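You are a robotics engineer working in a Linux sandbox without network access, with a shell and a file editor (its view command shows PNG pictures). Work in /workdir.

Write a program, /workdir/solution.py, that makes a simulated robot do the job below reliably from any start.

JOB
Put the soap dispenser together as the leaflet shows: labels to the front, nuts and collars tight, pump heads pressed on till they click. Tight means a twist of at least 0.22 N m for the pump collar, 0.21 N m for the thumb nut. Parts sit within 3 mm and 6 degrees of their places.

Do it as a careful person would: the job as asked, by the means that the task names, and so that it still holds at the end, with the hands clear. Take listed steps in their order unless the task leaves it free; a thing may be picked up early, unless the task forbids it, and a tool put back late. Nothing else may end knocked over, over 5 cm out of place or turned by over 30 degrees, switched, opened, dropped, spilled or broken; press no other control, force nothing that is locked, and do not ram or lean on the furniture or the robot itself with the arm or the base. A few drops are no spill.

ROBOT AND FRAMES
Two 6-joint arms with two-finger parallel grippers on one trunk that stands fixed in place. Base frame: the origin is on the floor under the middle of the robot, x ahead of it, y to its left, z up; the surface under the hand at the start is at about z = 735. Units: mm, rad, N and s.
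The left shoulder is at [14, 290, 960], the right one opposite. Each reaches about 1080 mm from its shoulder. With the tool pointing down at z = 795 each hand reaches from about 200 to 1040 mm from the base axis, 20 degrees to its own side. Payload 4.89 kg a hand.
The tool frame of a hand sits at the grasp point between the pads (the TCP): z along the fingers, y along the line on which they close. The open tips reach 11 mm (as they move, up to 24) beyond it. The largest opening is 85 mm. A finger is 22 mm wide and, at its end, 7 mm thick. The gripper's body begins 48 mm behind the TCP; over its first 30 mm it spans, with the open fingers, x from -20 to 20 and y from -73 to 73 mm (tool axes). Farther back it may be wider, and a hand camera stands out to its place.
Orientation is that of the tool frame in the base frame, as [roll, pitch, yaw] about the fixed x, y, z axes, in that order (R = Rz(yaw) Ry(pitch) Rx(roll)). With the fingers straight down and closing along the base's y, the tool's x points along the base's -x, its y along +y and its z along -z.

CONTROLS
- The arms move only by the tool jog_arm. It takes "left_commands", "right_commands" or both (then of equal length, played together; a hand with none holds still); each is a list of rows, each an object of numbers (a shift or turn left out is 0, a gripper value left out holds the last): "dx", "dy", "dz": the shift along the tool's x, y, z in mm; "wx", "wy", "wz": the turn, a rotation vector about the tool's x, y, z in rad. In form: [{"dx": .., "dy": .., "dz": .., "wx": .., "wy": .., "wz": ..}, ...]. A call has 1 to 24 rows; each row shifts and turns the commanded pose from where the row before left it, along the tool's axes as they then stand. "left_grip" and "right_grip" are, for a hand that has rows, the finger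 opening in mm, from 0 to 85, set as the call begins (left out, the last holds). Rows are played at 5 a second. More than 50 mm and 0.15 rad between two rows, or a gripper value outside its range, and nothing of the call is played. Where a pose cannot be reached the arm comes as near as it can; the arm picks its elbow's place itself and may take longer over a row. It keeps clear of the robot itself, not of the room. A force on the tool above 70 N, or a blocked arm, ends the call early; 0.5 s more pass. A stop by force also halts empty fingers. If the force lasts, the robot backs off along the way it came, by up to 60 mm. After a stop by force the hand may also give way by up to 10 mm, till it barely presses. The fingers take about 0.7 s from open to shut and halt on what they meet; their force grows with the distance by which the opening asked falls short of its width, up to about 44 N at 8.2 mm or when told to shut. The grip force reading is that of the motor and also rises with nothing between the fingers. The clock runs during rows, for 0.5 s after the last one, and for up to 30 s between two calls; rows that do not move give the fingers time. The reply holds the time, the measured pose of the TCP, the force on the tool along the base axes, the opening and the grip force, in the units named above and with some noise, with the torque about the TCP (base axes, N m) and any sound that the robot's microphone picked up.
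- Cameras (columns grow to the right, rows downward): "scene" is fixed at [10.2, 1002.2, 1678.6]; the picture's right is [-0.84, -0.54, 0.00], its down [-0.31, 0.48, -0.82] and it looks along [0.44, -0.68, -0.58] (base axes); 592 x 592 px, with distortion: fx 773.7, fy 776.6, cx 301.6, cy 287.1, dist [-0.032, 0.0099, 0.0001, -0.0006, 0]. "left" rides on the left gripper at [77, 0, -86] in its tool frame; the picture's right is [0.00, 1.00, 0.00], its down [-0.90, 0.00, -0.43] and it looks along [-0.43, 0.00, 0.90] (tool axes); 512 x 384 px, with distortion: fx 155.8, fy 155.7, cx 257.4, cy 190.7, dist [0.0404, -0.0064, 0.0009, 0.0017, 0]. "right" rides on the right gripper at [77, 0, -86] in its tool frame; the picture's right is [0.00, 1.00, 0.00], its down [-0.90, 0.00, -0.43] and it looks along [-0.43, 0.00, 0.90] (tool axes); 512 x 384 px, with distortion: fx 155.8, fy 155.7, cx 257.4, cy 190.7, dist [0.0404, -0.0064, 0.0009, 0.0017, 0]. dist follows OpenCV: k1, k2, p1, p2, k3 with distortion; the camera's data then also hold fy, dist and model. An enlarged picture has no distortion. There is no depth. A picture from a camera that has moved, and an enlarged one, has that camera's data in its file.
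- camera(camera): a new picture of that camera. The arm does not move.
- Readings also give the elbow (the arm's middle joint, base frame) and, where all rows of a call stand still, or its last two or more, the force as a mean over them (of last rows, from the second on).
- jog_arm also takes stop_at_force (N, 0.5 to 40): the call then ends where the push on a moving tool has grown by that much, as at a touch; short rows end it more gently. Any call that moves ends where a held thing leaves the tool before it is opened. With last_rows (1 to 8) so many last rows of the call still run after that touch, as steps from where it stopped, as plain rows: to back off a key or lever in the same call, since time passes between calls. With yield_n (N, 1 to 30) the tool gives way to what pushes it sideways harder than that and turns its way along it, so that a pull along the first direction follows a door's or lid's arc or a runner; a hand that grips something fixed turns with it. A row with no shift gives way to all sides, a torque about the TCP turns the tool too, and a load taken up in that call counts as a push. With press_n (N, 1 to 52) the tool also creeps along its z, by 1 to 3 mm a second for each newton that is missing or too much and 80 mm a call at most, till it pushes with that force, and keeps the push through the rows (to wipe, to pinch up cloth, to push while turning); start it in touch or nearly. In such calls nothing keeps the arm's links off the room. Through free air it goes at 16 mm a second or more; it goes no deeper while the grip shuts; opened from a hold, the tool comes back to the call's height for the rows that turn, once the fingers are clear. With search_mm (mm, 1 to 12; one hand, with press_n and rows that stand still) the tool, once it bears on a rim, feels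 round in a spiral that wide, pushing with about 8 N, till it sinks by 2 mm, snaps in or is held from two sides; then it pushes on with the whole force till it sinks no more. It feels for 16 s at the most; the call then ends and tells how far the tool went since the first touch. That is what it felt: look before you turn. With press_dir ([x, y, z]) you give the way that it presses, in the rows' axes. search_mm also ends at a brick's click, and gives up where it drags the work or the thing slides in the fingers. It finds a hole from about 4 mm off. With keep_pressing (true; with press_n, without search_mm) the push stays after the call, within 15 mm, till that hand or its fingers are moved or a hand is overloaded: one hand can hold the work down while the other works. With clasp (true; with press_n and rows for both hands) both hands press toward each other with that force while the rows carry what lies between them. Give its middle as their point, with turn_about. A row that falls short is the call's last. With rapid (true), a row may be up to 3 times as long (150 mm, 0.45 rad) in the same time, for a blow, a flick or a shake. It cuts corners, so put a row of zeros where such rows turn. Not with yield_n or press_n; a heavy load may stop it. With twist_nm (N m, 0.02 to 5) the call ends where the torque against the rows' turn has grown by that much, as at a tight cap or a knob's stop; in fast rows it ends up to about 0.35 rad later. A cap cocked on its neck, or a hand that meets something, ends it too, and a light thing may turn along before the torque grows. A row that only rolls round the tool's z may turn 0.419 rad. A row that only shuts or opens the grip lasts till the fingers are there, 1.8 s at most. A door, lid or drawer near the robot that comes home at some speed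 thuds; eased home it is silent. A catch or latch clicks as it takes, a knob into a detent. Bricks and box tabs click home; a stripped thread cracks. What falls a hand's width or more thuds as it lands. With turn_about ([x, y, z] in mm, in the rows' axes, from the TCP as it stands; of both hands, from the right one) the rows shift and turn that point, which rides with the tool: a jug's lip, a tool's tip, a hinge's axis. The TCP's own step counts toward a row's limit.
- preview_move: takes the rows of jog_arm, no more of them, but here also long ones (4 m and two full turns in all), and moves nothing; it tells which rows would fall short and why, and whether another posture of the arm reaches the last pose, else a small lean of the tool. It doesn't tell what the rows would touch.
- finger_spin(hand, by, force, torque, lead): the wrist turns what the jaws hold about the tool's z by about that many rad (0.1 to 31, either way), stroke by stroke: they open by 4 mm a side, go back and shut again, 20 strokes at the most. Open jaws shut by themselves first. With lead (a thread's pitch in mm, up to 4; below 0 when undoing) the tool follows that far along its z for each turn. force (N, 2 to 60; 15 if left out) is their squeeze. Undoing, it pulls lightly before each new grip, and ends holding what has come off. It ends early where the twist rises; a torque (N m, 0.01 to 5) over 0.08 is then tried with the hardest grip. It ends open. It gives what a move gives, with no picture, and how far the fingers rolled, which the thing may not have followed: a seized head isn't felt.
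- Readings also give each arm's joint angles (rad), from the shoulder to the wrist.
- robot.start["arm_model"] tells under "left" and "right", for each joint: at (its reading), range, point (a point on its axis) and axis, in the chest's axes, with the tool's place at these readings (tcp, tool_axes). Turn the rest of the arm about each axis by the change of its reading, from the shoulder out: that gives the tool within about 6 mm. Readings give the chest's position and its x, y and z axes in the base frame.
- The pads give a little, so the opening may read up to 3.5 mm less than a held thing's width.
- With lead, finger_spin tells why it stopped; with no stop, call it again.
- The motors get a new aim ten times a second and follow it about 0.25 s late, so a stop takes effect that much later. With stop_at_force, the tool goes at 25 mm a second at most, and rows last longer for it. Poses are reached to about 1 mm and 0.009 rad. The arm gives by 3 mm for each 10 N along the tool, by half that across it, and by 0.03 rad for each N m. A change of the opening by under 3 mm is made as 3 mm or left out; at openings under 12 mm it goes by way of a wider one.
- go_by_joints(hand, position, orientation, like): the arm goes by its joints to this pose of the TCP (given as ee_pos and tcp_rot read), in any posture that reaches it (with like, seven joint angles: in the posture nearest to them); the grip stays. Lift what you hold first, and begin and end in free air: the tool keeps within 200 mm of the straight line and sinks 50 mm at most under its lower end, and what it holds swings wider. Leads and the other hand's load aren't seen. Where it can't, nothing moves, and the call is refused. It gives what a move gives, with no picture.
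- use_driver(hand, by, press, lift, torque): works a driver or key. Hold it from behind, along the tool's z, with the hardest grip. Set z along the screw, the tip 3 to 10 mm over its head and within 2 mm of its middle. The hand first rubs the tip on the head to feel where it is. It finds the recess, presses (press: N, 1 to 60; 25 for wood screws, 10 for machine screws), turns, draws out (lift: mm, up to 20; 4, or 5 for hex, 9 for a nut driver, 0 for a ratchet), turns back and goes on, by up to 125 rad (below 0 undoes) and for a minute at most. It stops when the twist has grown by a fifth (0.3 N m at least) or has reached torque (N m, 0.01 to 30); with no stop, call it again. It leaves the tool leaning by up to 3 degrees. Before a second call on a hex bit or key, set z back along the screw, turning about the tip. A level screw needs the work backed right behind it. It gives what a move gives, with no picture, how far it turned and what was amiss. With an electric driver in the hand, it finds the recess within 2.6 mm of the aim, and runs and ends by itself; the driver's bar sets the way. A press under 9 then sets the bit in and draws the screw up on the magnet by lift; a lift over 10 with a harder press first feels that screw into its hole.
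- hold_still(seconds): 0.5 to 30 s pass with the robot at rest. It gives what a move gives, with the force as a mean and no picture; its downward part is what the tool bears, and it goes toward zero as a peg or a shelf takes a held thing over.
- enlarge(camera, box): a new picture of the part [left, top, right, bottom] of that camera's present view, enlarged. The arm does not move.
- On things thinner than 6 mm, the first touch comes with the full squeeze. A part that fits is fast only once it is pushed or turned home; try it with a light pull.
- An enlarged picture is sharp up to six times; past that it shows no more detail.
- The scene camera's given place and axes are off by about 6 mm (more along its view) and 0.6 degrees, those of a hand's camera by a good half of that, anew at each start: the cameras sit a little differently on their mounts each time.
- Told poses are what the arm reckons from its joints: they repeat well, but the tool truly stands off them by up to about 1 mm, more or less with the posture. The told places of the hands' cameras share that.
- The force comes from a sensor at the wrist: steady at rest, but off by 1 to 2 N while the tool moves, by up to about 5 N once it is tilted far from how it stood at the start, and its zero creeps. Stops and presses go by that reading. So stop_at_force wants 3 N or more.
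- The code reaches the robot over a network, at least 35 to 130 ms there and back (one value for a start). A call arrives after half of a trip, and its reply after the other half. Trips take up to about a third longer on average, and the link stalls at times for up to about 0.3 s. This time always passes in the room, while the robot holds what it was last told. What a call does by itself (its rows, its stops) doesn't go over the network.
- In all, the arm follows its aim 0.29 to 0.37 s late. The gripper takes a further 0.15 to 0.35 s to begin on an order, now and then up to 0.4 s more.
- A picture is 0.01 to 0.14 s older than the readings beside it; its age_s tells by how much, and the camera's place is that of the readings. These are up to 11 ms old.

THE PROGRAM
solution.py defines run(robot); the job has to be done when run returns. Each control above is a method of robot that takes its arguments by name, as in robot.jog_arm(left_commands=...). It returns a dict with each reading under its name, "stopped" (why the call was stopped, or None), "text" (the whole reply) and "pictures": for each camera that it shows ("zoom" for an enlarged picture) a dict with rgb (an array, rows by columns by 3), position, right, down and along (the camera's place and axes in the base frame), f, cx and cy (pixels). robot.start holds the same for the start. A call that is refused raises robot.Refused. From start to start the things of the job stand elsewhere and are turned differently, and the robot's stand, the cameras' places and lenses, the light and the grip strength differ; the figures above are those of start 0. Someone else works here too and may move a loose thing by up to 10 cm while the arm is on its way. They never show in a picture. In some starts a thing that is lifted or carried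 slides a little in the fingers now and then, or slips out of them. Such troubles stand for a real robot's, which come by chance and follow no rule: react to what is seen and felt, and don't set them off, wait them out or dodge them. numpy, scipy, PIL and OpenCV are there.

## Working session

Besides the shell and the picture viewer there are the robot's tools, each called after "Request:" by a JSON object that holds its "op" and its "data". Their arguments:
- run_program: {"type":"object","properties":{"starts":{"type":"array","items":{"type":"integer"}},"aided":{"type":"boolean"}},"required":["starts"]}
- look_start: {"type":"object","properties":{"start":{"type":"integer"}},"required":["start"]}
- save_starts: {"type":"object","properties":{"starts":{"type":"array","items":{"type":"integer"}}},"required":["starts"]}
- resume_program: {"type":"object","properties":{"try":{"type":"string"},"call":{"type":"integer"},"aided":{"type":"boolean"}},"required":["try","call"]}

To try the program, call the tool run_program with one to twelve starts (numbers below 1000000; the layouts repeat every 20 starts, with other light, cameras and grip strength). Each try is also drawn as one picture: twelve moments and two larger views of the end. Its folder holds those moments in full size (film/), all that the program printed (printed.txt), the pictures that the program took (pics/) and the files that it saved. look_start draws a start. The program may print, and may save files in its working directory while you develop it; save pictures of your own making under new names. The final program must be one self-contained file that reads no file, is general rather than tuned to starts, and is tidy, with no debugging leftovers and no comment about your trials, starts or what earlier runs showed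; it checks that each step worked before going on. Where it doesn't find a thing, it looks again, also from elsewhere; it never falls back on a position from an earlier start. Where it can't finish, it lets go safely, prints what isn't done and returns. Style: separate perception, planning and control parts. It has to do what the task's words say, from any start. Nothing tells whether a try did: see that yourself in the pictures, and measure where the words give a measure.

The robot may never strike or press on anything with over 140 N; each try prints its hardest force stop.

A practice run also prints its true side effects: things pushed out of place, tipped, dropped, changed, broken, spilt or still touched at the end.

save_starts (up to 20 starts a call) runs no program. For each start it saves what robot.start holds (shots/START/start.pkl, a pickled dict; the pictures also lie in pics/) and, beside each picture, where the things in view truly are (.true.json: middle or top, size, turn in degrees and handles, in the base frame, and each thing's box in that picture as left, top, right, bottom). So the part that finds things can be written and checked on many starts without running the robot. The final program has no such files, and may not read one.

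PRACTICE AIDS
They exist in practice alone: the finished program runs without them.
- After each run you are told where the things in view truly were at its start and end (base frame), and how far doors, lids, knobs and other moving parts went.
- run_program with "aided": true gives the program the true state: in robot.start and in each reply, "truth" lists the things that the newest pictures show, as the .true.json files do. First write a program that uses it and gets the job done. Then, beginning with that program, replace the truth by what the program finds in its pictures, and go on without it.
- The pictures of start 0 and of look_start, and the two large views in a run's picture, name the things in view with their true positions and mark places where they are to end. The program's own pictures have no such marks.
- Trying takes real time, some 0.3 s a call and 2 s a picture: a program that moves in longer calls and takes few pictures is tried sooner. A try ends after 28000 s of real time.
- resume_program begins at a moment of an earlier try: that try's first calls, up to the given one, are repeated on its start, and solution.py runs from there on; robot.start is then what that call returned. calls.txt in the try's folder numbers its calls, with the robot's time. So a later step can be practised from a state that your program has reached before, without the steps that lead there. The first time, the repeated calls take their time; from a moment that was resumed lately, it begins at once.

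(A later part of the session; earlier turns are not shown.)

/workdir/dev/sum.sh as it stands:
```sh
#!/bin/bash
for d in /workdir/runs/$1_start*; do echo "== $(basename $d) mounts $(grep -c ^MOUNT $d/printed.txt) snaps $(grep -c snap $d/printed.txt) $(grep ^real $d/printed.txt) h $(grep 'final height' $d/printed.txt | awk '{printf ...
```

```bash
cd /workdir && cat src/60_arm.py src/70_scout.py
```

```text
# =============================================================================
# Control: one arm with its hand and camera
# =============================================================================

STIFFNESS = 3.3  # N for each mm by which a hand is told to go into something, at most


def row(start, end):
    step = inverse(start) @ end
    return dict(zip(("dx", "dy", "dz", "wx", "wy", "wz"), map(float, (*origin(step), *turn_of(step)))))


class Arm:
    def __init__(self, robot, side):
        self.robot, self.side = robot, side
        chest = shift(robot.start["chest position"])
        self.chain = Chain(robot.start["arm_model"][side], chest)
        self.lens = robot.start["pictures"][side]
        self.mount, self.calibrated, self.grey = np.eye(4), False, None
        self.part = self.grasp = self.hold = None  # what it holds, how, and the part's pose in the tool's frame
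        self.tare, self.clicked = 0.0, False       # the force before the last approach, and a click since then
        self.read(robot.start)
        self.aim = self.first_pose = self.pose

    def read(self, reply):
        self.reply = reply
        orientation = Rotation.from_euler("xyz", self.reading("tcp_rot"))
        self.pose = shift(self.reading("ee_pos")) @ turn(orientation.as_rotvec())
        self.opening, self.torque = self.reading("grip_width"), self.reading("wrist_torque")[2]
        self.force = self.reading("contact_force")[2] - self.tare
        self.clicked |= bool(re.search("heard:.*(snap|click)", reply.get("text") or ""))

    def reading(self, name):
        return self.reply[f"{self.side}_{name}"]

    @property
    def load(self):
        return self.part.body.at(self.pose @ self.hold)

    def balls(self, opening):
        """Points and balls that cover the hand and its load."""
        balls = hand_balls(round(opening))
        if self.part:
            points = apply(self.hold, self.part.kind.shape.points[::3])
            balls = np.vstack([balls, np.column_stack([points, np.zeros(len(points))])])
        return balls

    def play(self, path, opening=None, **options):
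        """Goes through the poses; tells whether it got to the end."""
        if opening is not None:
            options[f"{self.side}_grip"] = float(np.clip(opening, 0, 85))
        for first in range(0, len(path), 24):
            poses = [self.aim, *path[first:first + 24]]
            rows = [row(start, end) for start, end in itertools.pairwise(poses)]
            try:
                self.read(self.robot.jog_arm(**{f"{self.side}_commands": rows}, **options))
            except self.robot.Refused as refusal:
                raise Setback(f"a move was refused: {refusal}") from refusal
            self.aim = self.pose if self.reply["stopped"] else poses[-1]
            if self.part and self.opening < self.grasp.width - 6:
                part, middle, self.part = self.part, self.load.middle, None
                part.lose(middle)
                raise Setback(f"the {part} slipped out of the fingers")
            if self.reply["stopped"]:
                return False
        return True

    def follow(self, path, opening=None):
        """Goes through poses in free air."""
        if not self.play(path, opening):
            raise Setback(f"the {self.side} arm was stopped: {self.reply['stopped']}")
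        distance, angle = gap(self.pose, self.aim)
        if distance > 2 or angle > 0.012:
            self.aim = self.pose
        if distance > 10:
            raise Setback(f"the {self.side} arm fell short of its goal")

    def move(self, goal, step=30, opening=None):
        self.follow(self.chain.line(self.aim, goal, step), opening)

    def settle(self, goal):
        """Gets ready for an approach: goes to a pose and trims out what it misses it by. Returns that trim."""
        self.follow(self.chain.line(self.aim, goal, 20) + [goal])
        yaw = turn_of(goal @ inverse(self.pose)) * Z
        self.play([placed(turn(yaw) @ self.aim, origin(self.aim) + origin(goal) - origin(self.pose))])
        self.tare, self.force, self.clicked = self.tare + self.force, 0.0, False
        return self.aim @ inverse(goal)

    def feel(self, goal, force, step=3):
        """Goes straight toward the goal till it pushes with that force; tells whether it met something."""
        start = self.aim
        if self.play(self.chain.line(start, goal, step), stop_at_force=force):
            return False
        way = origin(goal) - origin(start)
        on_line = between(start, goal, np.clip((origin(self.pose) - origin(start)) @ way / max(way @ way, 1e-6), 0, 1))
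        if gap(on_line, self.pose)[0] < 2:
            self.aim = on_line
        return True

    def push(self, force, lowest):
        """Bears straight down till something clicks, with that force at most and no lower than that height."""
        for _ in range(20):
            if self.clicked or self.force > force - 2 or self.pose[2, 3] < lowest:
                return
            step = np.clip((force - self.force) / STIFFNESS, 1.2, 3)
            self.play([raised(self.aim, -step / 2), raised(self.aim, -step)])

    def twist(self, angle, step, lead, torque):
        """Screws the hand on (lead: mm a radian) till the torque grows by that much; tells whether it ran freely."""
        count = max(1, int(np.ceil(abs(angle) / step - 1e-6)))
        advance = turn(angle / count * Z) @ shift(angle / count * lead * Z)
        path = [self.aim @ np.linalg.matrix_power(advance, index + 1) for index in range(count)]
        return self.play(path, twist_nm=torque)

    def grip(self, opening):
        self.play([self.aim], opening)

    def look(self, point, radius):
        """A picture that is enlarged as far as a ball round the point allows."""
        lens = self.lens
        offset = apply(self.first_pose @ inverse(self.pose), point) - lens["position"]
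        depth = max(offset @ lens["along"], 30)
        slope = np.array([offset @ lens["right"], offset @ lens["down"]]) / depth
        size = np.array(lens["rgb"].shape[1::-1])
        half = size * np.clip(lens["f"] * radius / depth * np.sqrt(1 + slope @ slope) / size[1], 1 / 12, 1 / 2)
        centre = np.clip(lens["f"] * slope + (lens["cx"], lens["cy"]), half, size - half)
        reply = self.robot.enlarge(camera=self.side, box=[float(edge) for edge in (*centre - half, *centre + half)])
        hand = Body(hand_shape(round(self.opening)), self.pose)
        view = View(reply["pictures"]["zoom"], self.mount, self.grey, [hand])
        self.grey = view.grey
        return view
# =============================================================================
# Control: moving about and looking round
# =============================================================================

CALIBRATION_VIEWS = (  # the hand's yaw, the bar's place in the tool's frame, and how much of it is looked at
    (-1.7, (-38, 50, 170), 150), (0, (-38, 70, 170), 150), (0, (-38, -70, 170), 150), (1.7, (-38, -50, 170), 150),
    (np.pi, (0, 0, 95), 70), (0, (0, 0, 95), 70))
SURVEY = {"left": ((0, 100), (-330, -30), (-380, 170)), "right": ((280, 80),)}  # in the bench's frame
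USUAL_AREAS = {STAND: (0, 120, 110), BOTTLE: (-350, 50, 350), NUT: (-300, 40, 200), COLLAR: (-300, 40, 200)}
OTHER_AREA = (300, 70, 170)
WHOLE_TABLE = [(x, y) for x in (-540, -280, -20, 240, 480) for y in (-180, 170)]
LEANING = [turn(angle * X)[:3, 2] for angle in np.radians((30, 60, 120, 150))]  # own directions that point up
HINT = 0.4  # the share of a clear score from which a sighting is worth a closer look


def lost(part, trouble):
    """Marks a part as one that has to be looked for, and returns the setback that this is."""
    part.lose(part.body.middle)
    return Setback(f"the {part} {trouble}")


class Scout:
    """Takes the arms from place to place, one at a time, and keeps the world model up to date."""

    def __init__(self, robot):
        self.world = World()
        self.arms = {side: Arm(robot, side) for side in ("left", "right")}
        self.planner = Planner(self.world, {side: arm.chain for side, arm in self.arms.items()})

    def travel(self, arm, goal, opening=None):
        for other in self.arms.values():
            if other is not arm and goal is not arm.chain.home and gap(other.pose, other.chain.home)[0] > 20:
                self.travel(other, other.chain.home)
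        balls, obstacles = arm.balls(max(arm.opening, opening or 0)), self.world.obstacles(arm.part)
        arm.follow(self.planner.route(arm.side, arm.aim, goal, balls, obstacles, 35 if arm.part else 48), opening)

    def view(self, point, radius, distance=230, sight=(0.3, 0, -1), sides=("left", "right")):
        """Takes an empty hand to where it sees the point, and looks."""
        starts = {side: self.arms[side].pose for side in sides}
        side, pose = self.planner.viewpoint(point, distance, np.array(sight, float), starts)
        arm = self.arms[side]
        self.travel(arm, pose, None if arm.part else 85)
        return arm.look(point, radius)

    def overview(self, x, y, sides=("left", "right")):
        return self.view(apply(self.world.bench.pose, (x, y, 0)), 265, 430, (0.2, 0, -1), sides)

    def survey(self):
        """Calibrates both cameras on the lock bar, then finds the bench and all that lies on and round it."""
        world, views = self.world, []
        for side, arm in self.arms.items():
            if not arm.calibrated:
                self.calibrate(arm)
            if world.bench.pose is None:
                level = placed(world.bar.pose, np.r_[world.bar.pose[:2, 3], BOARD])
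                world.bench.pose = level if level[0, 1] > 0 else level @ turn(np.pi * Z)
            views += [self.overview(x, y, [side]) for x, y in SURVEY[side]]
        world.follow(world.bench, [views[0], views[-1]])
        for part in world.missing:
            part.adopt(self.usual_sightings(part, views), 1.1 * part.kind.clear)
        for part in world.missing:
            if not self.examine(part, self.usual_sightings(part, views), 2):
                self.search(part)
        if world.stand.pose is None:
            raise GiveUp("the stand is nowhere to be seen")
        for part in world.parts:
            if part.pose is not None:
                world.read_front(part, views)

    def usual_sightings(self, part, views):
        """Where the pictures may show a part in the area in which such parts are laid out."""
        world, kind = self.world, part.kind
        x, y, reach = USUAL_AREAS.get(kind, OTHER_AREA)
        centre = apply(world.bench.pose, (x, y, 0))
        views = [view for view in views if length((origin(view.pose) - centre)[:2]) < reach + 120] or views
        if kind.nests:
            return distinct(world.in_place(part, views), 3, 0)
        return world.sightings(part, views, world.spots(centre, reach, kind.grain), kind.ups if kind is BOTTLE else [Z])

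    def calibrate(self, arm):
        """Finds out how the camera sits on the hand from views of the lock bar, which is flat and sharp-edged."""
        mirror, bar = arm.chain.mirror, self.world.bar
        for x, y in ((600, 200), (560, 0), (680, 300), (500, -100)):
            self.travel(arm, shift(x, y * mirror, TABLE + 395) @ turn(-0.15 * Y) @ DOWN, 85)
            view = arm.look(np.array([x, y * mirror, BOARD]), 1000)
            spots = (x, 0, BOARD + BAR.nests[0][2]) + lattice(330, BAR.grain)
            rough = candidates(view, BAR, bar.body.at(np.eye(4)), spots, ())
            if not (matches := polish([view], bar.body, rough, BAR.grain, (), 8, 0.7)) or matches[0].score < BAR.clear:
                continue
            match, views = matches[0], []
            for yaw, seen_at, radius in CALIBRATION_VIEWS:
                hand = turn(mirror * yaw * Z) @ DOWN
                self.travel(arm, placed(hand, origin(match.pose) - hand[:3, :3] @ seen_at))
                views.append(arm.look(origin(match.pose), radius))
            mount, body = calibrate(views, bar.body.at(match.pose))
            if all(score([view], body) > BAR.clear for view in views):
                arm.mount, arm.calibrated, bar.pose = mount, True, body.pose
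                return
        raise Setback("the lock bar wasn't found")

    def search(self, part):
        """Looks for a part where it went missing, then all over the table; tells whether it was found."""
        world, kind, doubtful = self.world, part.kind, []
        if part.lost_at is not None:
            centre = np.r_[part.lost_at[:2], BOARD + 30]
            views = [self.view(centre, 190, 330, sight) for sight in STEREO[:3]]
            spots = world.perches(centre, 180, kind.grain)
            if any(self.examine(part, world.sightings(part, views, spots, ups), 3) for ups in (kind.ups, LEANING)):
                return True
        for x, y in WHOLE_TABLE:
            views = [self.overview(x + offset, y) for offset in (-70, 70)]
            spots = world.spots(apply(world.bench.pose, (x, y, 0)), 240, kind.grain)
            sightings = world.sightings(part, views, spots, kind.ups)
            if self.examine(part, [sighting for sighting in sightings if sighting.score >= kind.clear], 2):
                return True
            doubtful += [sighting for sighting in sightings if sighting.score < kind.clear]
        return self.examine(part, doubtful, 6)

    def examine(self, part, sightings, count):
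        """Takes a close look at that many of the likeliest places; tells whether the part is at one of them."""
        places = []
        for sighting in sorted(sightings, key=lambda match: -match.score):
            place = part.body.at(sighting.pose).middle
            if sighting.score < HINT * part.kind.clear or len(places) == count:
                break
            if all(length(place - other) > 25 for other in places):
                places.append(place)
                radius = 1.2 * part.kind.shape.radius + 15
                views = [self.view(place, radius, 240, sight) for sight in self.planner.clear_sights(place)]
                if self.world.pin_down(part, views, sighting):
                    return True
        return False

    def find_front(self, part, first=-X):
        """Looks at a part from its sides, beginning with those that face a given way, till its front is known."""
        self.world.read_front(part, [])
        for attempt in range(6):
            if part.front_known:
                return
            normals = [-pose[:3, 1] for side, pose in part.sides.items() if side not in part.blank]
            normals.sort(key=lambda normal: -normal @ first)
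            corner = sum(normals[:2])
            facing = corner if attempt < 2 and length(corner) > 0.5 else normals[attempt % len(normals)]
            view = self.view(part.body.middle, 1.6 * part.kind.shape.radius, 240, -unit(facing) - 1.1 * Z)
            if not self.world.follow(part, [view]):
                raise lost(part, "isn't where it was")
            self.world.read_front(part, [view], by_exclusion=attempt >= 2)
        if not part.front_known:
            part.forget_front()
            raise Setback(f"the front of the {part} can't be made out")

    def find_stand(self, arm, point):
        """Updates the stand's pose from where the arm is, and returns a close view of a point on the stand."""
        stand = self.world.stand
        views = [arm.look(stand.body.middle, 170), arm.look(point, 40)]
        if arm.part:
            for view in views:
                view.blinds.append(arm.load)
        if not self.world.follow_stand(views):
            for sight in ((0.3, 0, -1), (0.2, 0.4, -1), (0.2, -0.4, -1)):
                view = self.view(stand.body.middle, 260, 360, sight, [arm.side])
                view.blinds += [arm.load] if arm.part else []
                if self.world.follow_stand([view]):
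                    return None
            raise Setback("the stand can't be made out")
        return views[1]
```

Request:
{"op": "run_program", "data": {"starts": [400,401,402,403,407,408,409,411,414,418]}}

```text
start 400: the program ran to its end; ended at 1369 s after 731 calls; force stops 0; side effects: none; picture: runs/034_start400/film.png
truly, at the start (base frame, mm): dispenser stand middle [658.0, -78.0, 816.0], turned -90.0 degrees; green dispenser bottle middle [712.0, 221.0, 813.0], turned -94.0 degrees; dip pump middle [699.0, -302.0, 828.0], turned -90.0 degrees; green name tag middle [520.0, -453.0, 764.0], turned -90.0 degrees; orange dispenser bottle middle [574.0, 428.0, 762.0], turned 161.0 degrees; dip pump middle [700.0, -377.0, 828.0], turned -90.0 degrees; orange name tag middle [519.0, -303.0, 764.0], turned -90.0 degrees; purple dispenser bottle middle [661.0, 424.0, 762.0], turned 2.0 degrees; dip pump middle [700.0, -452.0, 828.0], turned -90.0 degrees; purple name tag middle [520.0, -378.0, 764.0], turned -90.0 degrees; lock bar middle [518.0, -78.0, 759.0], turned -90.0 degrees; pump collar middle [602.0, 220.0, 757.0], turned -90.0 degrees; pump head middle [599.0, -303.0, 758.0], turned -90.0 degrees; pump collar middle [602.0, 305.0, 757.0], turned -90.0 degrees; pump head middle [599.0, -378.0, 758.0], turned -90.0 degrees; pump collar middle [602.0, 135.0, 757.0], turned -90.0 degrees
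truly, at the end (base frame, mm): dispenser stand middle [658.0, -77.0, 816.0], turned -90.0 degrees; green dispenser bottle middle [664.0, 1.0, 825.0], turned -90.0 degrees; dip pump middle [664.0, 1.0, 851.0], turned -46.0 degrees; green name tag middle [625.0, 0.0, 776.0], turned -90.0 degrees; orange dispenser bottle middle [664.0, -77.0, 825.0], turned -90.0 degrees; dip pump middle [664.0, -77.0, 851.0], turned -60.0 degrees; orange name tag middle [625.0, -77.0, 776.0], turned -90.0 degrees; purple dispenser bottle middle [664.0, -155.0, 825.0], turned -91.0 degrees; dip pump middle [664.0, -155.0, 851.0], turned -61.0 degrees; purple name tag middle [626.0, -155.0, 776.0], turned -90.0 degrees; lock bar middle [664.0, -78.0, 867.0], turned -90.0 degrees; pump collar middle [664.0, -77.0, 888.0], turned -125.0 degrees; pump head middle [648.0, 1.0, 927.0], turned -91.0 degrees; pump collar middle [664.0, -155.0, 888.0], turned -156.0 degrees; pump head middle [648.0, -77.0, 927.0], turned -90.0 degrees; pump collar middle [664.0, 1.0, 888.0], turned -126.0 degrees
..............................................................................................................................................................................................................................................................................................................................................................................................................................................................................................................................................................................................................................................................................................................................................................................................................................................................................................................................................................................................................................................................................................................................................................................................................................................................................................................................................................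.....................................................................................................................................................................................................................................................................................................................................................................................................................................................................................................................................................................................................................................................................................................................................................................................................................................................................................................................................................................................................................................................................................................................................................................................................................................

start 401: the program ran to its end; ended at 1492 s after 774 calls; force stops 0; side effects: none; picture: runs/034_start401/film.png
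truly, at the start (base frame, mm): dispenser stand middle [750.0, 28.0, 816.0], turned 92.0 degrees; green dispenser bottle middle [623.0, 511.0, 762.0], turned -63.0 degrees; dip pump middle [840.0, -207.0, 828.0], turned -90.0 degrees; green name tag middle [660.0, -357.0, 764.0], turned -90.0 degrees; orange dispenser bottle middle [861.0, 339.0, 813.0], turned -128.0 degrees; dip pump middle [840.0, -282.0, 828.0], turned -90.0 degrees; orange name tag middle [660.0, -207.0, 764.0], turned -90.0 degrees; purple dispenser bottle middle [516.0, 310.0, 762.0], turned -176.0 degrees; dip pump middle [840.0, -357.0, 828.0], turned -90.0 degrees; purple name tag middle [660.0, -282.0, 764.0], turned -90.0 degrees; lock bar middle [660.0, 18.0, 759.0], turned -90.0 degrees; pump collar middle [745.0, 316.0, 757.0], turned -90.0 degrees; pump head middle [739.0, -207.0, 758.0], turned -90.0 degrees; pump collar middle [745.0, 401.0, 757.0], turned -90.0 degrees; pump head middle [739.0, -282.0, 758.0], turned -90.0 degrees; pump collar middle [745.0, 231.0, 757.0], turned -90.0 degrees
truly, at the end (base frame, mm): dispenser stand middle [750.0, 28.0, 816.0], turned 92.0 degrees; green dispenser bottle middle [747.0, -50.0, 825.0], turned 91.0 degrees; dip pump middle [747.0, -49.0, 851.0], turned -74.0 degrees; green name tag middle [785.0, -49.0, 776.0], turned 92.0 degrees; orange dispenser bottle middle [745.0, 28.0, 825.0], turned 91.0 degrees; dip pump middle [745.0, 29.0, 851.0], turned -59.0 degrees; orange name tag middle [783.0, 28.0, 776.0], turned 91.0 degrees; purple dispenser bottle middle [743.0, 106.0, 825.0], turned 91.0 degrees; dip pump middle [742.0, 106.0, 851.0], turned -75.0 degrees; purple name tag middle [781.0, 106.0, 776.0], turned 92.0 degrees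; lock bar middle [744.0, 27.0, 867.0], turned -88.0 degrees; pump collar middle [747.0, -50.0, 888.0], turned -148.0 degrees; pump head middle [763.0, -49.0, 927.0], turned 91.0 degrees; pump collar middle [743.0, 106.0, 888.0], turned -155.0 degrees; pump head middle [760.0, 30.0, 927.0], turned 92.0 degrees; pump collar middle [745.0, 28.0, 888.0], turned -156.0 degrees
........................................................................................................................................................................................................................................................................................................................................................................................................................................................................................................................................................................................................................................................................................................................................................................................................................................................................................................................................................................................................................................................................................................................................................................................................................................................................................................................................................................................................................................................................................................................................................................................................................................................................................................................................................................................................................................................................................................................................................................................................................................................................................................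...........................................................................................................................................................................................................................................................................................................................................................................................................................................................................................

start 402: the program ran to its end; ended at 1192 s after 663 calls; force stops 0; side effects: none; picture: runs/034_start402/film.png
truly, at the start (base frame, mm): dispenser stand middle [675.0, 18.0, 816.0], turned -85.0 degrees; green dispenser bottle middle [683.0, 318.0, 813.0], turned -85.0 degrees; dip pump middle [736.0, -202.0, 828.0], turned -85.0 degrees; green name tag middle [570.0, -368.0, 764.0], turned -85.0 degrees; orange dispenser bottle middle [657.0, 418.0, 813.0], turned 150.0 degrees; dip pump middle [743.0, -277.0, 828.0], turned -85.0 degrees; orange name tag middle [556.0, -218.0, 764.0], turned -85.0 degrees; purple dispenser bottle middle [503.0, 515.0, 762.0], turned -168.0 degrees; dip pump middle [749.0, -351.0, 828.0], turned -85.0 degrees; purple name tag middle [563.0, -293.0, 764.0], turned -85.0 degrees; lock bar middle [536.0, 6.0, 759.0], turned -85.0 degrees; pump collar middle [593.0, 310.0, 757.0], turned -85.0 degrees; pump head middle [636.0, -211.0, 758.0], turned -85.0 degrees; pump collar middle [585.0, 395.0, 757.0], turned -85.0 degrees; pump head middle [642.0, -286.0, 758.0], turned -85.0 degrees; pump collar middle [618.0, 213.0, 757.0], turned 70.0 degrees
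truly, at the end (base frame, mm): dispenser stand middle [676.0, 19.0, 816.0], turned -85.0 degrees; green dispenser bottle middle [674.0, 96.0, 825.0], turned -85.0 degrees; dip pump middle [674.0, 97.0, 851.0], turned -53.0 degrees; green name tag middle [635.0, 94.0, 776.0], turned -85.0 degrees; orange dispenser bottle middle [681.0, 19.0, 825.0], turned -86.0 degrees; dip pump middle [681.0, 19.0, 851.0], turned -54.0 degrees; orange name tag middle [642.0, 15.0, 776.0], turned -84.0 degrees; purple dispenser bottle middle [688.0, -59.0, 825.0], turned -85.0 degrees; dip pump middle [688.0, -59.0, 851.0], turned -55.0 degrees; purple name tag middle [650.0, -62.0, 776.0], turned -85.0 degrees; lock bar middle [681.0, 19.0, 867.0], turned -85.0 degrees; pump collar middle [681.0, 19.0, 888.0], turned -115.0 degrees; pump head middle [658.0, 95.0, 927.0], turned -85.0 degrees; pump collar middle [688.0, -59.0, 888.0], turned -146.0 degrees; pump head middle [665.0, 17.0, 928.0], turned -85.0 degrees; pump collar middle [674.0, 96.0, 888.0], turned 36.0 degrees
......................................................................................................................................................................................................................................................................................................................................................................................................................................................................................................................................................................................................................................................................................................................................................................................................................................................................................................................................................................................................................................................................................................................................................................................................................................................................................................................................................................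.............................................................................................................................................................................................................................................................................................................................................................................................................................................................................................................................................................................................................................................................................................................................................................................................................................................................................................................................................................................................................................................................................................................................................................................................................................

start 403: the program ran to its end; ended at 1240 s after 676 calls; force stops 0; side effects: none; picture: runs/034_start403/film.png
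truly, at the start (base frame, mm): dispenser stand middle [661.0, -11.0, 816.0], turned -88.0 degrees; green dispenser bottle middle [734.0, 289.0, 813.0], turned 152.0 degrees; dip pump middle [708.0, -235.0, 828.0], turned -88.0 degrees; green name tag middle [532.0, -390.0, 764.0], turned -88.0 degrees; orange dispenser bottle middle [652.0, 493.0, 762.0], turned -70.0 degrees; dip pump middle [710.0, -310.0, 828.0], turned -88.0 degrees; orange name tag middle [528.0, -241.0, 764.0], turned -88.0 degrees; purple dispenser bottle middle [690.0, 202.0, 813.0], turned -88.0 degrees; dip pump middle [712.0, -385.0, 828.0], turned -88.0 degrees; purple name tag middle [530.0, -315.0, 764.0], turned -88.0 degrees; lock bar middle [521.0, -16.0, 759.0], turned -88.0 degrees; pump collar middle [622.0, 265.0, 757.0], turned 88.0 degrees; pump head middle [607.0, -238.0, 758.0], turned -88.0 degrees; pump collar middle [612.0, 384.0, 757.0], turned 126.0 degrees; pump head middle [610.0, -313.0, 758.0], turned -88.0 degrees; pump collar middle [606.0, 185.0, 757.0], turned 33.0 degrees
truly, at the end (base frame, mm): dispenser stand middle [661.0, -11.0, 816.0], turned -88.0 degrees; green dispenser bottle middle [664.0, 66.0, 825.0], turned -89.0 degrees; dip pump middle [664.0, 66.0, 851.0], turned -58.0 degrees; green name tag middle [626.0, 66.0, 776.0], turned -89.0 degrees; orange dispenser bottle middle [667.0, -11.0, 825.0], turned -89.0 degrees; dip pump middle [666.0, -11.0, 851.0], turned -60.0 degrees; orange name tag middle [628.0, -13.0, 776.0], turned -87.0 degrees; purple dispenser bottle middle [669.0, -89.0, 825.0], turned -89.0 degrees; dip pump middle [669.0, -89.0, 851.0], turned -55.0 degrees; purple name tag middle [630.0, -90.0, 776.0], turned -88.0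 degrees; lock bar middle [666.0, -12.0, 867.0], turned -89.0 degrees; pump collar middle [667.0, -11.0, 888.0], turned 52.0 degrees; pump head middle [649.0, 66.0, 927.0], turned -89.0 degrees; pump collar middle [669.0, -89.0, 888.0], turned 59.0 degrees; pump head middle [650.0, -11.0, 927.0], turned -89.0 degrees; pump collar middle [664.0, 66.0, 888.0], turned -11.0 degrees
..................................................................................................................................................................................................................................................................................................................................................................................................................................................................................................................................................................................................................................................................................................................................................................................................................................................................................................................................................................................................................................................................................................................................................................................................................................................................................................................................................................................................................................................................................................................................................................................................................................................................................................................................................................................................................................................................................................................................................................................................................................................................................................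.................................................................................................................................................................................................................................................................................................................................................................................................................................................................................................

start 407: the program ran to its end; ended at 1519 s after 847 calls; force stops 0; side effects: none; picture: runs/034_start407/film.png
truly, at the start (base frame, mm): dispenser stand middle [696.0, -25.0, 816.0], turned -91.0 degrees; green dispenser bottle middle [422.0, 193.0, 762.0], turned 77.0 degrees; dip pump middle [731.0, -251.0, 828.0], turned -91.0 degrees; green name tag middle [549.0, -398.0, 764.0], turned -91.0 degrees; orange dispenser bottle middle [744.0, 321.0, 813.0], turned -55.0 degrees; dip pump middle [730.0, -326.0, 828.0], turned -91.0 degrees; orange name tag middle [551.0, -248.0, 764.0], turned -91.0 degrees; purple dispenser bottle middle [738.0, 228.0, 813.0], turned -6.0 degrees; dip pump middle [729.0, -401.0, 828.0], turned -91.0 degrees; purple name tag middle [550.0, -323.0, 764.0], turned -91.0 degrees; lock bar middle [556.0, -23.0, 759.0], turned -91.0 degrees; pump collar middle [646.0, 274.0, 757.0], turned -91.0 degrees; pump head middle [631.0, -249.0, 758.0], turned -91.0 degrees; pump collar middle [664.0, 334.0, 757.0], turned -111.0 degrees; pump head middle [630.0, -324.0, 758.0], turned -91.0 degrees; pump collar middle [645.0, 189.0, 757.0], turned -91.0 degrees
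truly, at the end (base frame, mm): dispenser stand middle [696.0, -26.0, 816.0], turned -91.0 degrees; green dispenser bottle middle [703.0, 53.0, 825.0], turned -91.0 degrees; dip pump middle [703.0, 53.0, 851.0], turned -59.0 degrees; green name tag middle [664.0, 53.0, 776.0], turned -91.0 degrees; orange dispenser bottle middle [701.0, -25.0, 825.0], turned -91.0 degrees; dip pump middle [702.0, -25.0, 851.0], turned -64.0 degrees; orange name tag middle [663.0, -25.0, 776.0], turned -91.0 degrees; purple dispenser bottle middle [700.0, -104.0, 825.0], turned -91.0 degrees; dip pump middle [700.0, -103.0, 851.0], turned -64.0 degrees; purple name tag middle [661.0, -103.0, 776.0], turned -91.0 degrees; lock bar middle [701.0, -26.0, 867.0], turned -91.0 degrees; pump collar middle [701.0, -25.0, 888.0], turned -158.0 degrees; pump head middle [688.0, 53.0, 927.0], turned -91.0 degrees; pump collar middle [700.0, -104.0, 888.0], turned -173.0 degrees; pump head middle [686.0, -25.0, 927.0], turned -91.0 degrees; pump collar middle [703.0, 53.0, 888.0], turned -128.0 degrees
.........................................................................................................................................................................................................................................................................................................................................................................................................................................................................................................................................................................................................................................................................................................................................................................................................................................................................................................................................................................................................................................................................................................................................................................................................................................................................................................................................................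..........................................................................................................................................................................................................................................................................................................................................................................................................................................................................................................................................................................................................................................................................................................................................................................................................................................................................................................................................................................................................................................................................................................................................................................................................................................

start 408: the program ran to its end; ended at 1264 s after 698 calls; force stops 0; side effects: none; picture: runs/034_start408/film.png
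truly, at the start (base frame, mm): dispenser stand middle [693.0, 59.0, 816.0], turned -91.0 degrees; green dispenser bottle middle [723.0, 281.0, 813.0], turned -153.0 degrees; dip pump middle [727.0, -167.0, 828.0], turned -91.0 degrees; green name tag middle [543.0, -312.0, 764.0], turned -91.0 degrees; orange dispenser bottle middle [863.0, 445.0, 762.0], turned -162.0 degrees; dip pump middle [725.0, -242.0, 828.0], turned -91.0 degrees; orange name tag middle [547.0, -162.0, 764.0], turned -91.0 degrees; purple dispenser bottle middle [429.0, 512.0, 762.0], turned -19.0 degrees; dip pump middle [723.0, -317.0, 828.0], turned -91.0 degrees; purple name tag middle [545.0, -237.0, 764.0], turned -91.0 degrees; lock bar middle [553.0, 63.0, 759.0], turned -91.0 degrees; pump collar middle [631.0, 347.0, 757.0], turned 57.0 degrees; pump head middle [626.0, -164.0, 758.0], turned -91.0 degrees; pump collar middle [629.0, 444.0, 757.0], turned -122.0 degrees; pump head middle [625.0, -239.0, 758.0], turned -91.0 degrees; pump collar middle [643.0, 273.0, 757.0], turned -91.0 degrees
truly, at the end (base frame, mm): dispenser stand middle [693.0, 59.0, 816.0], turned -91.0 degrees; green dispenser bottle middle [700.0, 137.0, 825.0], turned -92.0 degrees; dip pump middle [700.0, 138.0, 851.0], turned -79.0 degrees; green name tag middle [661.0, 138.0, 776.0], turned -90.0 degrees; orange dispenser bottle middle [698.0, 59.0, 825.0], turned -92.0 degrees; dip pump middle [698.0, 59.0, 851.0], turned -61.0 degrees; orange name tag middle [659.0, 60.0, 776.0], turned -90.0 degrees; purple dispenser bottle middle [696.0, -18.0, 825.0], turned -92.0 degrees; dip pump middle [696.0, -19.0, 851.0], turned -62.0 degrees; purple name tag middle [657.0, -17.0, 776.0], turned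 -91.0 degrees; lock bar middle [698.0, 58.0, 867.0], turned -91.0 degrees; pump collar middle [698.0, 59.0, 888.0], turned 32.0 degrees; pump head middle [685.0, 138.0, 927.0], turned -91.0 degrees; pump collar middle [696.0, -18.0, 888.0], turned 170.0 degrees; pump head middle [682.0, 59.0, 927.0], turned -92.0 degrees; pump collar middle [700.0, 137.0, 888.0], turned -145.0 degrees
...........................................................................................................................................................................................................................................................................................................................................................................................................................................................................................................................................................................................................................................................................................................................................................................................................................................................................................................................................................................................................................................................................................................................................................................................................................................................................................................................................................................................................................................................................................................................................................................................................................................................................................................................................................................................................................................................................................................................................................................................................................................................................................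........................................................................................................................................................................................................................................................................................................................................................................................................................................................................................................

start 409: the program ran to its end; ended at 431 s after 347 calls; force stops 0; side effects: none; picture: runs/034_start409/film.png
truly, at the start (base frame, mm): dispenser stand middle [709.0, 48.0, 816.0], turned -87.0 degrees; green dispenser bottle middle [728.0, 348.0, 813.0], turned -87.0 degrees; dip pump middle [760.0, -174.0, 828.0], turned -87.0 degrees; green name tag middle [588.0, -333.0, 764.0], turned -87.0 degrees; orange dispenser bottle middle [820.0, 538.0, 762.0], turned -124.0 degrees; dip pump middle [764.0, -249.0, 828.0], turned -87.0 degrees; orange name tag middle [581.0, -184.0, 764.0], turned -87.0 degrees; purple dispenser bottle middle [733.0, 263.0, 813.0], turned -87.0 degrees; dip pump middle [768.0, -324.0, 828.0], turned -87.0 degrees; purple name tag middle [584.0, -258.0, 764.0], turned -87.0 degrees; lock bar middle [569.0, 41.0, 759.0], turned -87.0 degrees; pump collar middle [638.0, 343.0, 757.0], turned -87.0 degrees; pump head middle [660.0, -179.0, 758.0], turned -87.0 degrees; pump collar middle [647.0, 441.0, 757.0], turned -57.0 degrees; pump head middle [664.0, -254.0, 758.0], turned -87.0 degrees; pump collar middle [643.0, 258.0, 757.0], turned -87.0 degrees
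truly, at the end (base frame, mm): dispenser stand middle [709.0, 48.0, 816.0], turned -87.0 degrees; green dispenser bottle middle [728.0, 348.0, 813.0], turned -87.0 degrees; dip pump middle [760.0, -174.0, 828.0], turned -87.0 degrees; green name tag middle [647.0, 109.0, 756.0], turned -87.0 degrees; orange dispenser bottle middle [820.0, 538.0, 762.0], turned -124.0 degrees; dip pump middle [764.0, -249.0, 828.0], turned -87.0 degrees; orange name tag middle [675.0, 47.0, 776.0], turned -86.0 degrees; purple dispenser bottle middle [733.0, 263.0, 813.0], turned -87.0 degrees; dip pump middle [768.0, -324.0, 828.0], turned -87.0 degrees; purple name tag middle [680.0, -30.0, 776.0], turned -87.0 degrees; lock bar middle [569.0, 41.0, 759.0], turned -87.0 degrees; pump collar middle [638.0, 343.0, 757.0], turned -87.0 degrees; pump head middle [660.0, -179.0, 758.0], turned -87.0 degrees; pump collar middle [647.0, 441.0, 757.0], turned -57.0 degrees; pump head middle [664.0, -254.0, 758.0], turned -87.0 degrees; pump collar middle [643.0, 258.0, 757.0], turned -87.0 degrees
........................................................................................................................................................................................................................................................................................................................................................................................................................................................................................................................................................................................................................................................................................................................................................................................................................................................................................................................................................................................................................................................................................................................................................................................................................................................................................................................................................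...........................................................................................................................................................................................................................................................................................................................................................................................................................................................................................................................................................................................................................................................................................................................................................................................................................................................................................................................................................................................................................................................................................................................................................................................................................................

start 411: the program ran to its end; ended at 1612 s after 814 calls; force stops 0; side effects: none; picture: runs/034_start411/film.png
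truly, at the start (base frame, mm): dispenser stand middle [685.0, 20.0, 816.0], turned -81.0 degrees; green dispenser bottle middle [750.0, 311.0, 813.0], turned -90.0 degrees; dip pump middle [751.0, -212.0, 828.0], turned -90.0 degrees; green name tag middle [570.0, -360.0, 764.0], turned -90.0 degrees; orange dispenser bottle middle [893.0, 351.0, 762.0], turned 67.0 degrees; dip pump middle [750.0, -287.0, 828.0], turned -90.0 degrees; orange name tag middle [571.0, -210.0, 764.0], turned -90.0 degrees; purple dispenser bottle middle [749.0, 226.0, 813.0], turned -90.0 degrees; dip pump middle [750.0, -362.0, 828.0], turned -90.0 degrees; purple name tag middle [570.0, -285.0, 764.0], turned -90.0 degrees; lock bar middle [572.0, 15.0, 759.0], turned -90.0 degrees; pump collar middle [660.0, 312.0, 757.0], turned -90.0 degrees; pump head middle [650.0, -211.0, 758.0], turned -90.0 degrees; pump collar middle [660.0, 397.0, 757.0], turned -90.0 degrees; pump head middle [659.0, -279.0, 758.0], turned 157.0 degrees; pump collar middle [659.0, 227.0, 757.0], turned -90.0 degrees
truly, at the end (base frame, mm): dispenser stand middle [685.0, 20.0, 816.0], turned -81.0 degrees; green dispenser bottle middle [678.0, 97.0, 825.0], turned -81.0 degrees; dip pump middle [678.0, 97.0, 851.0], turned -68.0 degrees; green name tag middle [640.0, 92.0, 776.0], turned -81.0 degrees; orange dispenser bottle middle [690.0, 21.0, 825.0], turned -81.0 degrees; dip pump middle [690.0, 21.0, 851.0], turned -68.0 degrees; orange name tag middle [652.0, 15.0, 776.0], turned -80.0 degrees; purple dispenser bottle middle [703.0, -56.0, 825.0], turned -82.0 degrees; dip pump middle [702.0, -56.0, 851.0], turned -68.0 degrees; purple name tag middle [665.0, -62.0, 776.0], turned -81.0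 degrees; lock bar middle [690.0, 20.0, 867.0], turned -81.0 degrees; pump collar middle [678.0, 97.0, 888.0], turned -133.0 degrees; pump head middle [663.0, 94.0, 929.0], turned -80.0 degrees; pump collar middle [690.0, 21.0, 888.0], turned -133.0 degrees; pump head middle [675.0, 19.0, 927.0], turned -82.0 degrees; pump collar middle [703.0, -56.0, 888.0], turned -133.0 degrees
................................................................................................................................................................................................................................................................................................................................................................................................................................................................................................................................................................................................................................................................................................................................................................................................................................................................................................................................................................................................................................................................................................................................................................................................................................................................................................................................................................................................................................................................................................................................................................................................................................................................................................................................................................................................................................................................................................................................................................................................................................................................................................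...................................................................................................................................................................................................................................................................................................................................................................................................................................................................................................

start 414: the program ran to its end; ended at 1285 s after 683 calls; force stops 0; side effects: none; picture: runs/034_start414/film.png
truly, at the start (base frame, mm): dispenser stand middle [792.0, 137.0, 816.0], turned -88.0 degrees; green dispenser bottle middle [597.0, 533.0, 813.0], turned -95.0 degrees; dip pump middle [838.0, -87.0, 828.0], turned -88.0 degrees; green name tag middle [663.0, -242.0, 764.0], turned -88.0 degrees; orange dispenser bottle middle [843.0, 530.0, 813.0], turned 25.0 degrees; dip pump middle [841.0, -162.0, 828.0], turned -88.0 degrees; orange name tag middle [659.0, -92.0, 764.0], turned -88.0 degrees; purple dispenser bottle middle [820.0, 351.0, 813.0], turned -88.0 degrees; dip pump middle [843.0, -237.0, 828.0], turned -88.0 degrees; purple name tag middle [661.0, -167.0, 764.0], turned -88.0 degrees; lock bar middle [652.0, 133.0, 759.0], turned -88.0 degrees; pump collar middle [728.0, 433.0, 757.0], turned -88.0 degrees; pump head middle [738.0, -90.0, 758.0], turned -88.0 degrees; pump collar middle [725.0, 518.0, 757.0], turned -88.0 degrees; pump head middle [740.0, -165.0, 758.0], turned -88.0 degrees; pump collar middle [739.0, 355.0, 757.0], turned -35.0 degrees
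truly, at the end (base frame, mm): dispenser stand middle [792.0, 137.0, 816.0], turned -88.0 degrees; green dispenser bottle middle [795.0, 215.0, 825.0], turned -89.0 degrees; dip pump middle [794.0, 214.0, 851.0], turned -58.0 degrees; green name tag middle [756.0, 213.0, 776.0], turned -88.0 degrees; orange dispenser bottle middle [797.0, 137.0, 825.0], turned -89.0 degrees; dip pump middle [797.0, 137.0, 851.0], turned -59.0 degrees; orange name tag middle [759.0, 136.0, 776.0], turned -88.0 degrees; purple dispenser bottle middle [800.0, 59.0, 825.0], turned -89.0 degrees; dip pump middle [800.0, 59.0, 851.0], turned -59.0 degrees; purple name tag middle [761.0, 57.0, 776.0], turned -88.0 degrees; lock bar middle [797.0, 137.0, 867.0], turned -88.0 degrees; pump collar middle [797.0, 137.0, 888.0], turned -124.0 degrees; pump head middle [779.0, 214.0, 928.0], turned -88.0 degrees; pump collar middle [800.0, 59.0, 888.0], turned -153.0 degrees; pump head middle [781.0, 136.0, 928.0], turned -89.0 degrees; pump collar middle [795.0, 215.0, 888.0], turned -71.0 degrees
.............................................................................................................................................................................................................................................................................................................................................................................................................................................................................................................................................................................................................................................................................................................................................................................................................................................................................................................................................................................................................................................................................................................................................................................................................................................................................................................................................................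......................................................................................................................................................................................................................................................................................................................................................................................................................................................................................................................................................................................................................................................................................................................................................................................................................................................................................................................................................................................................................................................................................................................................................................................................................................

start 418: the program ran to its end; ended at 1286 s after 676 calls; force stops 0; side effects: none; picture: runs/034_start418/film.png
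truly, at the start (base frame, mm): dispenser stand middle [724.0, -81.0, 816.0], turned -92.0 degrees; green dispenser bottle middle [548.0, 445.0, 762.0], turned -102.0 degrees; dip pump middle [758.0, -307.0, 828.0], turned -92.0 degrees; green name tag middle [574.0, -452.0, 764.0], turned -92.0 degrees; orange dispenser bottle middle [799.0, 237.0, 813.0], turned -95.0 degrees; dip pump middle [756.0, -382.0, 828.0], turned -92.0 degrees; orange name tag middle [578.0, -302.0, 764.0], turned -92.0 degrees; purple dispenser bottle middle [747.0, 317.0, 813.0], turned -98.0 degrees; dip pump middle [754.0, -457.0, 828.0], turned -92.0 degrees; purple name tag middle [576.0, -377.0, 764.0], turned -92.0 degrees; lock bar middle [584.0, -77.0, 759.0], turned -92.0 degrees; pump collar middle [677.0, 218.0, 757.0], turned -92.0 degrees; pump head middle [674.0, -327.0, 758.0], turned 67.0 degrees; pump collar middle [670.0, 290.0, 757.0], turned 15.0 degrees; pump head middle [655.0, -379.0, 758.0], turned -92.0 degrees; pump collar middle [684.0, 123.0, 757.0], turned 130.0 degrees
truly, at the end (base frame, mm): dispenser stand middle [724.0, -81.0, 816.0], turned -92.0 degrees; green dispenser bottle middle [732.0, -3.0, 825.0], turned -93.0 degrees; dip pump middle [732.0, -3.0, 851.0], turned -63.0 degrees; green name tag middle [693.0, -2.0, 776.0], turned -92.0 degrees; orange dispenser bottle middle [730.0, -81.0, 825.0], turned -92.0 degrees; dip pump middle [730.0, -80.0, 851.0], turned -76.0 degrees; orange name tag middle [691.0, -79.0, 776.0], turned -92.0 degrees; purple dispenser bottle middle [728.0, -158.0, 825.0], turned -92.0 degrees; dip pump middle [728.0, -158.0, 851.0], turned -67.0 degrees; purple name tag middle [689.0, -158.0, 776.0], turned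 -92.0 degrees; lock bar middle [730.0, -81.0, 867.0], turned -91.0 degrees; pump collar middle [730.0, -81.0, 888.0], turned -115.0 degrees; pump head middle [712.0, -158.0, 927.0], turned -92.0 degrees; pump collar middle [728.0, -158.0, 888.0], turned -38.0 degrees; pump head middle [716.0, -2.0, 928.0], turned -92.0 degrees; pump collar middle [732.0, -3.0, 888.0], turned 81.0 degrees
........................................................................................................................................................................................................................................................................................................................................................................................................................................................................................................................................................................................................................................................................................................................................................................................................................................................................................................................................................................................................................................................................................................................................................................................................................................................................................................................................................................................................................................................................................................................................................................................................................................................................................................................................................................................................................................................................................................................................................................................................................................................................................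...........................................................................................................................................................................................................................................................................................................................................................................................................................................................................................................
```

```bash
cd /workdir && bash dev/sum.sh 034 200 12; python3 dev/brief.py 034 200
```

```text
== 034_start400 mounts 18 snaps 3 real 1890 h 0.07 0.07 0.07 0.05 0.00  T 0.42 0.32 0.39 0.35 0.48 
79:Trying again: the orange name tag slipped out of the fingers.
278:Trying again: the thumb nut isn't where it should be.
== 034_start401 mounts 19 snaps 3 real 1934 h 0.06 0.08 0.08 0.04 0.00  T 0.34 0.39 0.47 0.36 0.38 
218:    #190 t406 l n12  p[522.8, 209.3, 921.6] F[-0.3, 0.2, 0.2] Mz-0.01 w43.6 g0 y-179.2 STOP the held thing left the tool; the commanded pose i ['heard: thud']
219:Trying again: the purple bottle slipped out of the fingers.
== 034_start402 mounts 18 snaps 3 real 1787 h 0.08 0.09 0.07 0.06 0.05  T 0.39 0.35 0.55 0.52 0.43 
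== 034_start403 mounts 18 snaps 3 real 1765 h 0.07 0.08 0.08 0.06 0.06  T 0.37 0.37 0.31 0.44 0.45 
== 034_start407 mounts 19 snaps 3 real 2111 h 0.05 0.05 0.01 0.05 0.00  T 0.40 0.35 0.34 0.40 0.46 
167:Trying again: the green bottle isn't where it should be.
297:Trying again: the purple bottle doesn't go in.
== 034_start408 mounts 18 snaps 3 real 1763 h 0.04 0.08 0.06 0.06 0.03  T 0.32 0.34 0.42 0.54 0.42 
== 034_start409 mounts 3 snaps 0 real 627 h  T 
67:Trying again: the green name tag slipped out of the fingers.
137:Trying again: the front of the green name tag can't be made out.
372:Giving up: a step keeps going wrong.
376:Not done: the left name tag.
377:Not done: the left bottle.
378:Not done: the middle bottle.
379:Not done: the right bottle.
380:Not done: the middle lock bar.
381:Not done: the left thumb nut.
382:Not done: the right thumb nut.
383:Not done: the left dip pump.
384:Not done: the middle dip pump.
== 034_start411 mounts 19 snaps 3 real 2076 h 0.03 0.03 0.07 0.04 0.00  T 0.33 0.33 0.37 0.34 0.43 
155:Trying again: the orange bottle slipped out of the fingers.
295:    #259 t510 l n15  p[596.5, 282.5, 962.7] F[0.2, 0.4, -0.1] Mz-0.02 w18.0 g0 y178.1 STOP the held thing left the tool; the commanded pose i ['heard: thud']
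296:Trying again: the thumb nut slipped out of the fingers.
383:Trying again: the thumb nut lies where the hand has no room.
415:Trying again: the thumb nut isn't where it should be.
666:Trying again: the pump collar isn't where it should be.
== 034_start414 mounts 18 snaps 3 real 1899 h 0.06 0.05 0.05 0.00 0.03  T 0.37 0.30 0.52 0.41 0.40 
555:Trying again: the pump collar isn't where it should be.
== 034_start418 mounts 18 snaps 3 real 1831 h 0.07 0.09 0.03 0.08 0.01  T 0.36 0.34 0.40 0.37 0.39 
== 034_start400 p M p S [.88 t0 e-1] pM.. p set p M p set pM.. p <nut isn't where it should @278> S [.80 t0 e-1] pM.. p M
== 034_start401 pM.. p set pM.. p set S [.90 t90 e-1] p set pM.. p M
== 034_start402 pM.. p set pM.. p M
== 034_start403 pM.. p set pM.. p M
== 034_start407 [.71 t90 e-1] [.71 t0 e-1] pM.. p set p set <bot isn't where it should @167> S [.58 t0 e-1] pM.. <bot doesn't go in@297> set pM.. p M
== 034_start408 pM.. p set p set p M p set p set pM.. p M
== 034_start409 [.50 t0 e-1] p M S [.72 t115 e-1] pM.. <front of tag can't be made@137> <front of tag can't be made@150> <front of tag can't be made@163> <front of tag can't be made@176> <front of tag can't be made@1
== 034_start411 [.62 t0 e-1] pM.. p set S [.92 t90 e-1] p M p set p set pM.. S [.71 t0 e-1] p M shove <nut lies where hand has no@383> S [.77 t180 e-1] p set <nut isn't where it should @415> S [.63 t90 e-1] p set p s
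== 034_start414 pM.. p <col isn't where it should @555> S [.70 t0 e-1] pM.. p M
== 034_start418 [.76 t90 e-1] [.52 t0 e-1] [.49 t0 e-1] pM.. p set pM.. p M
```

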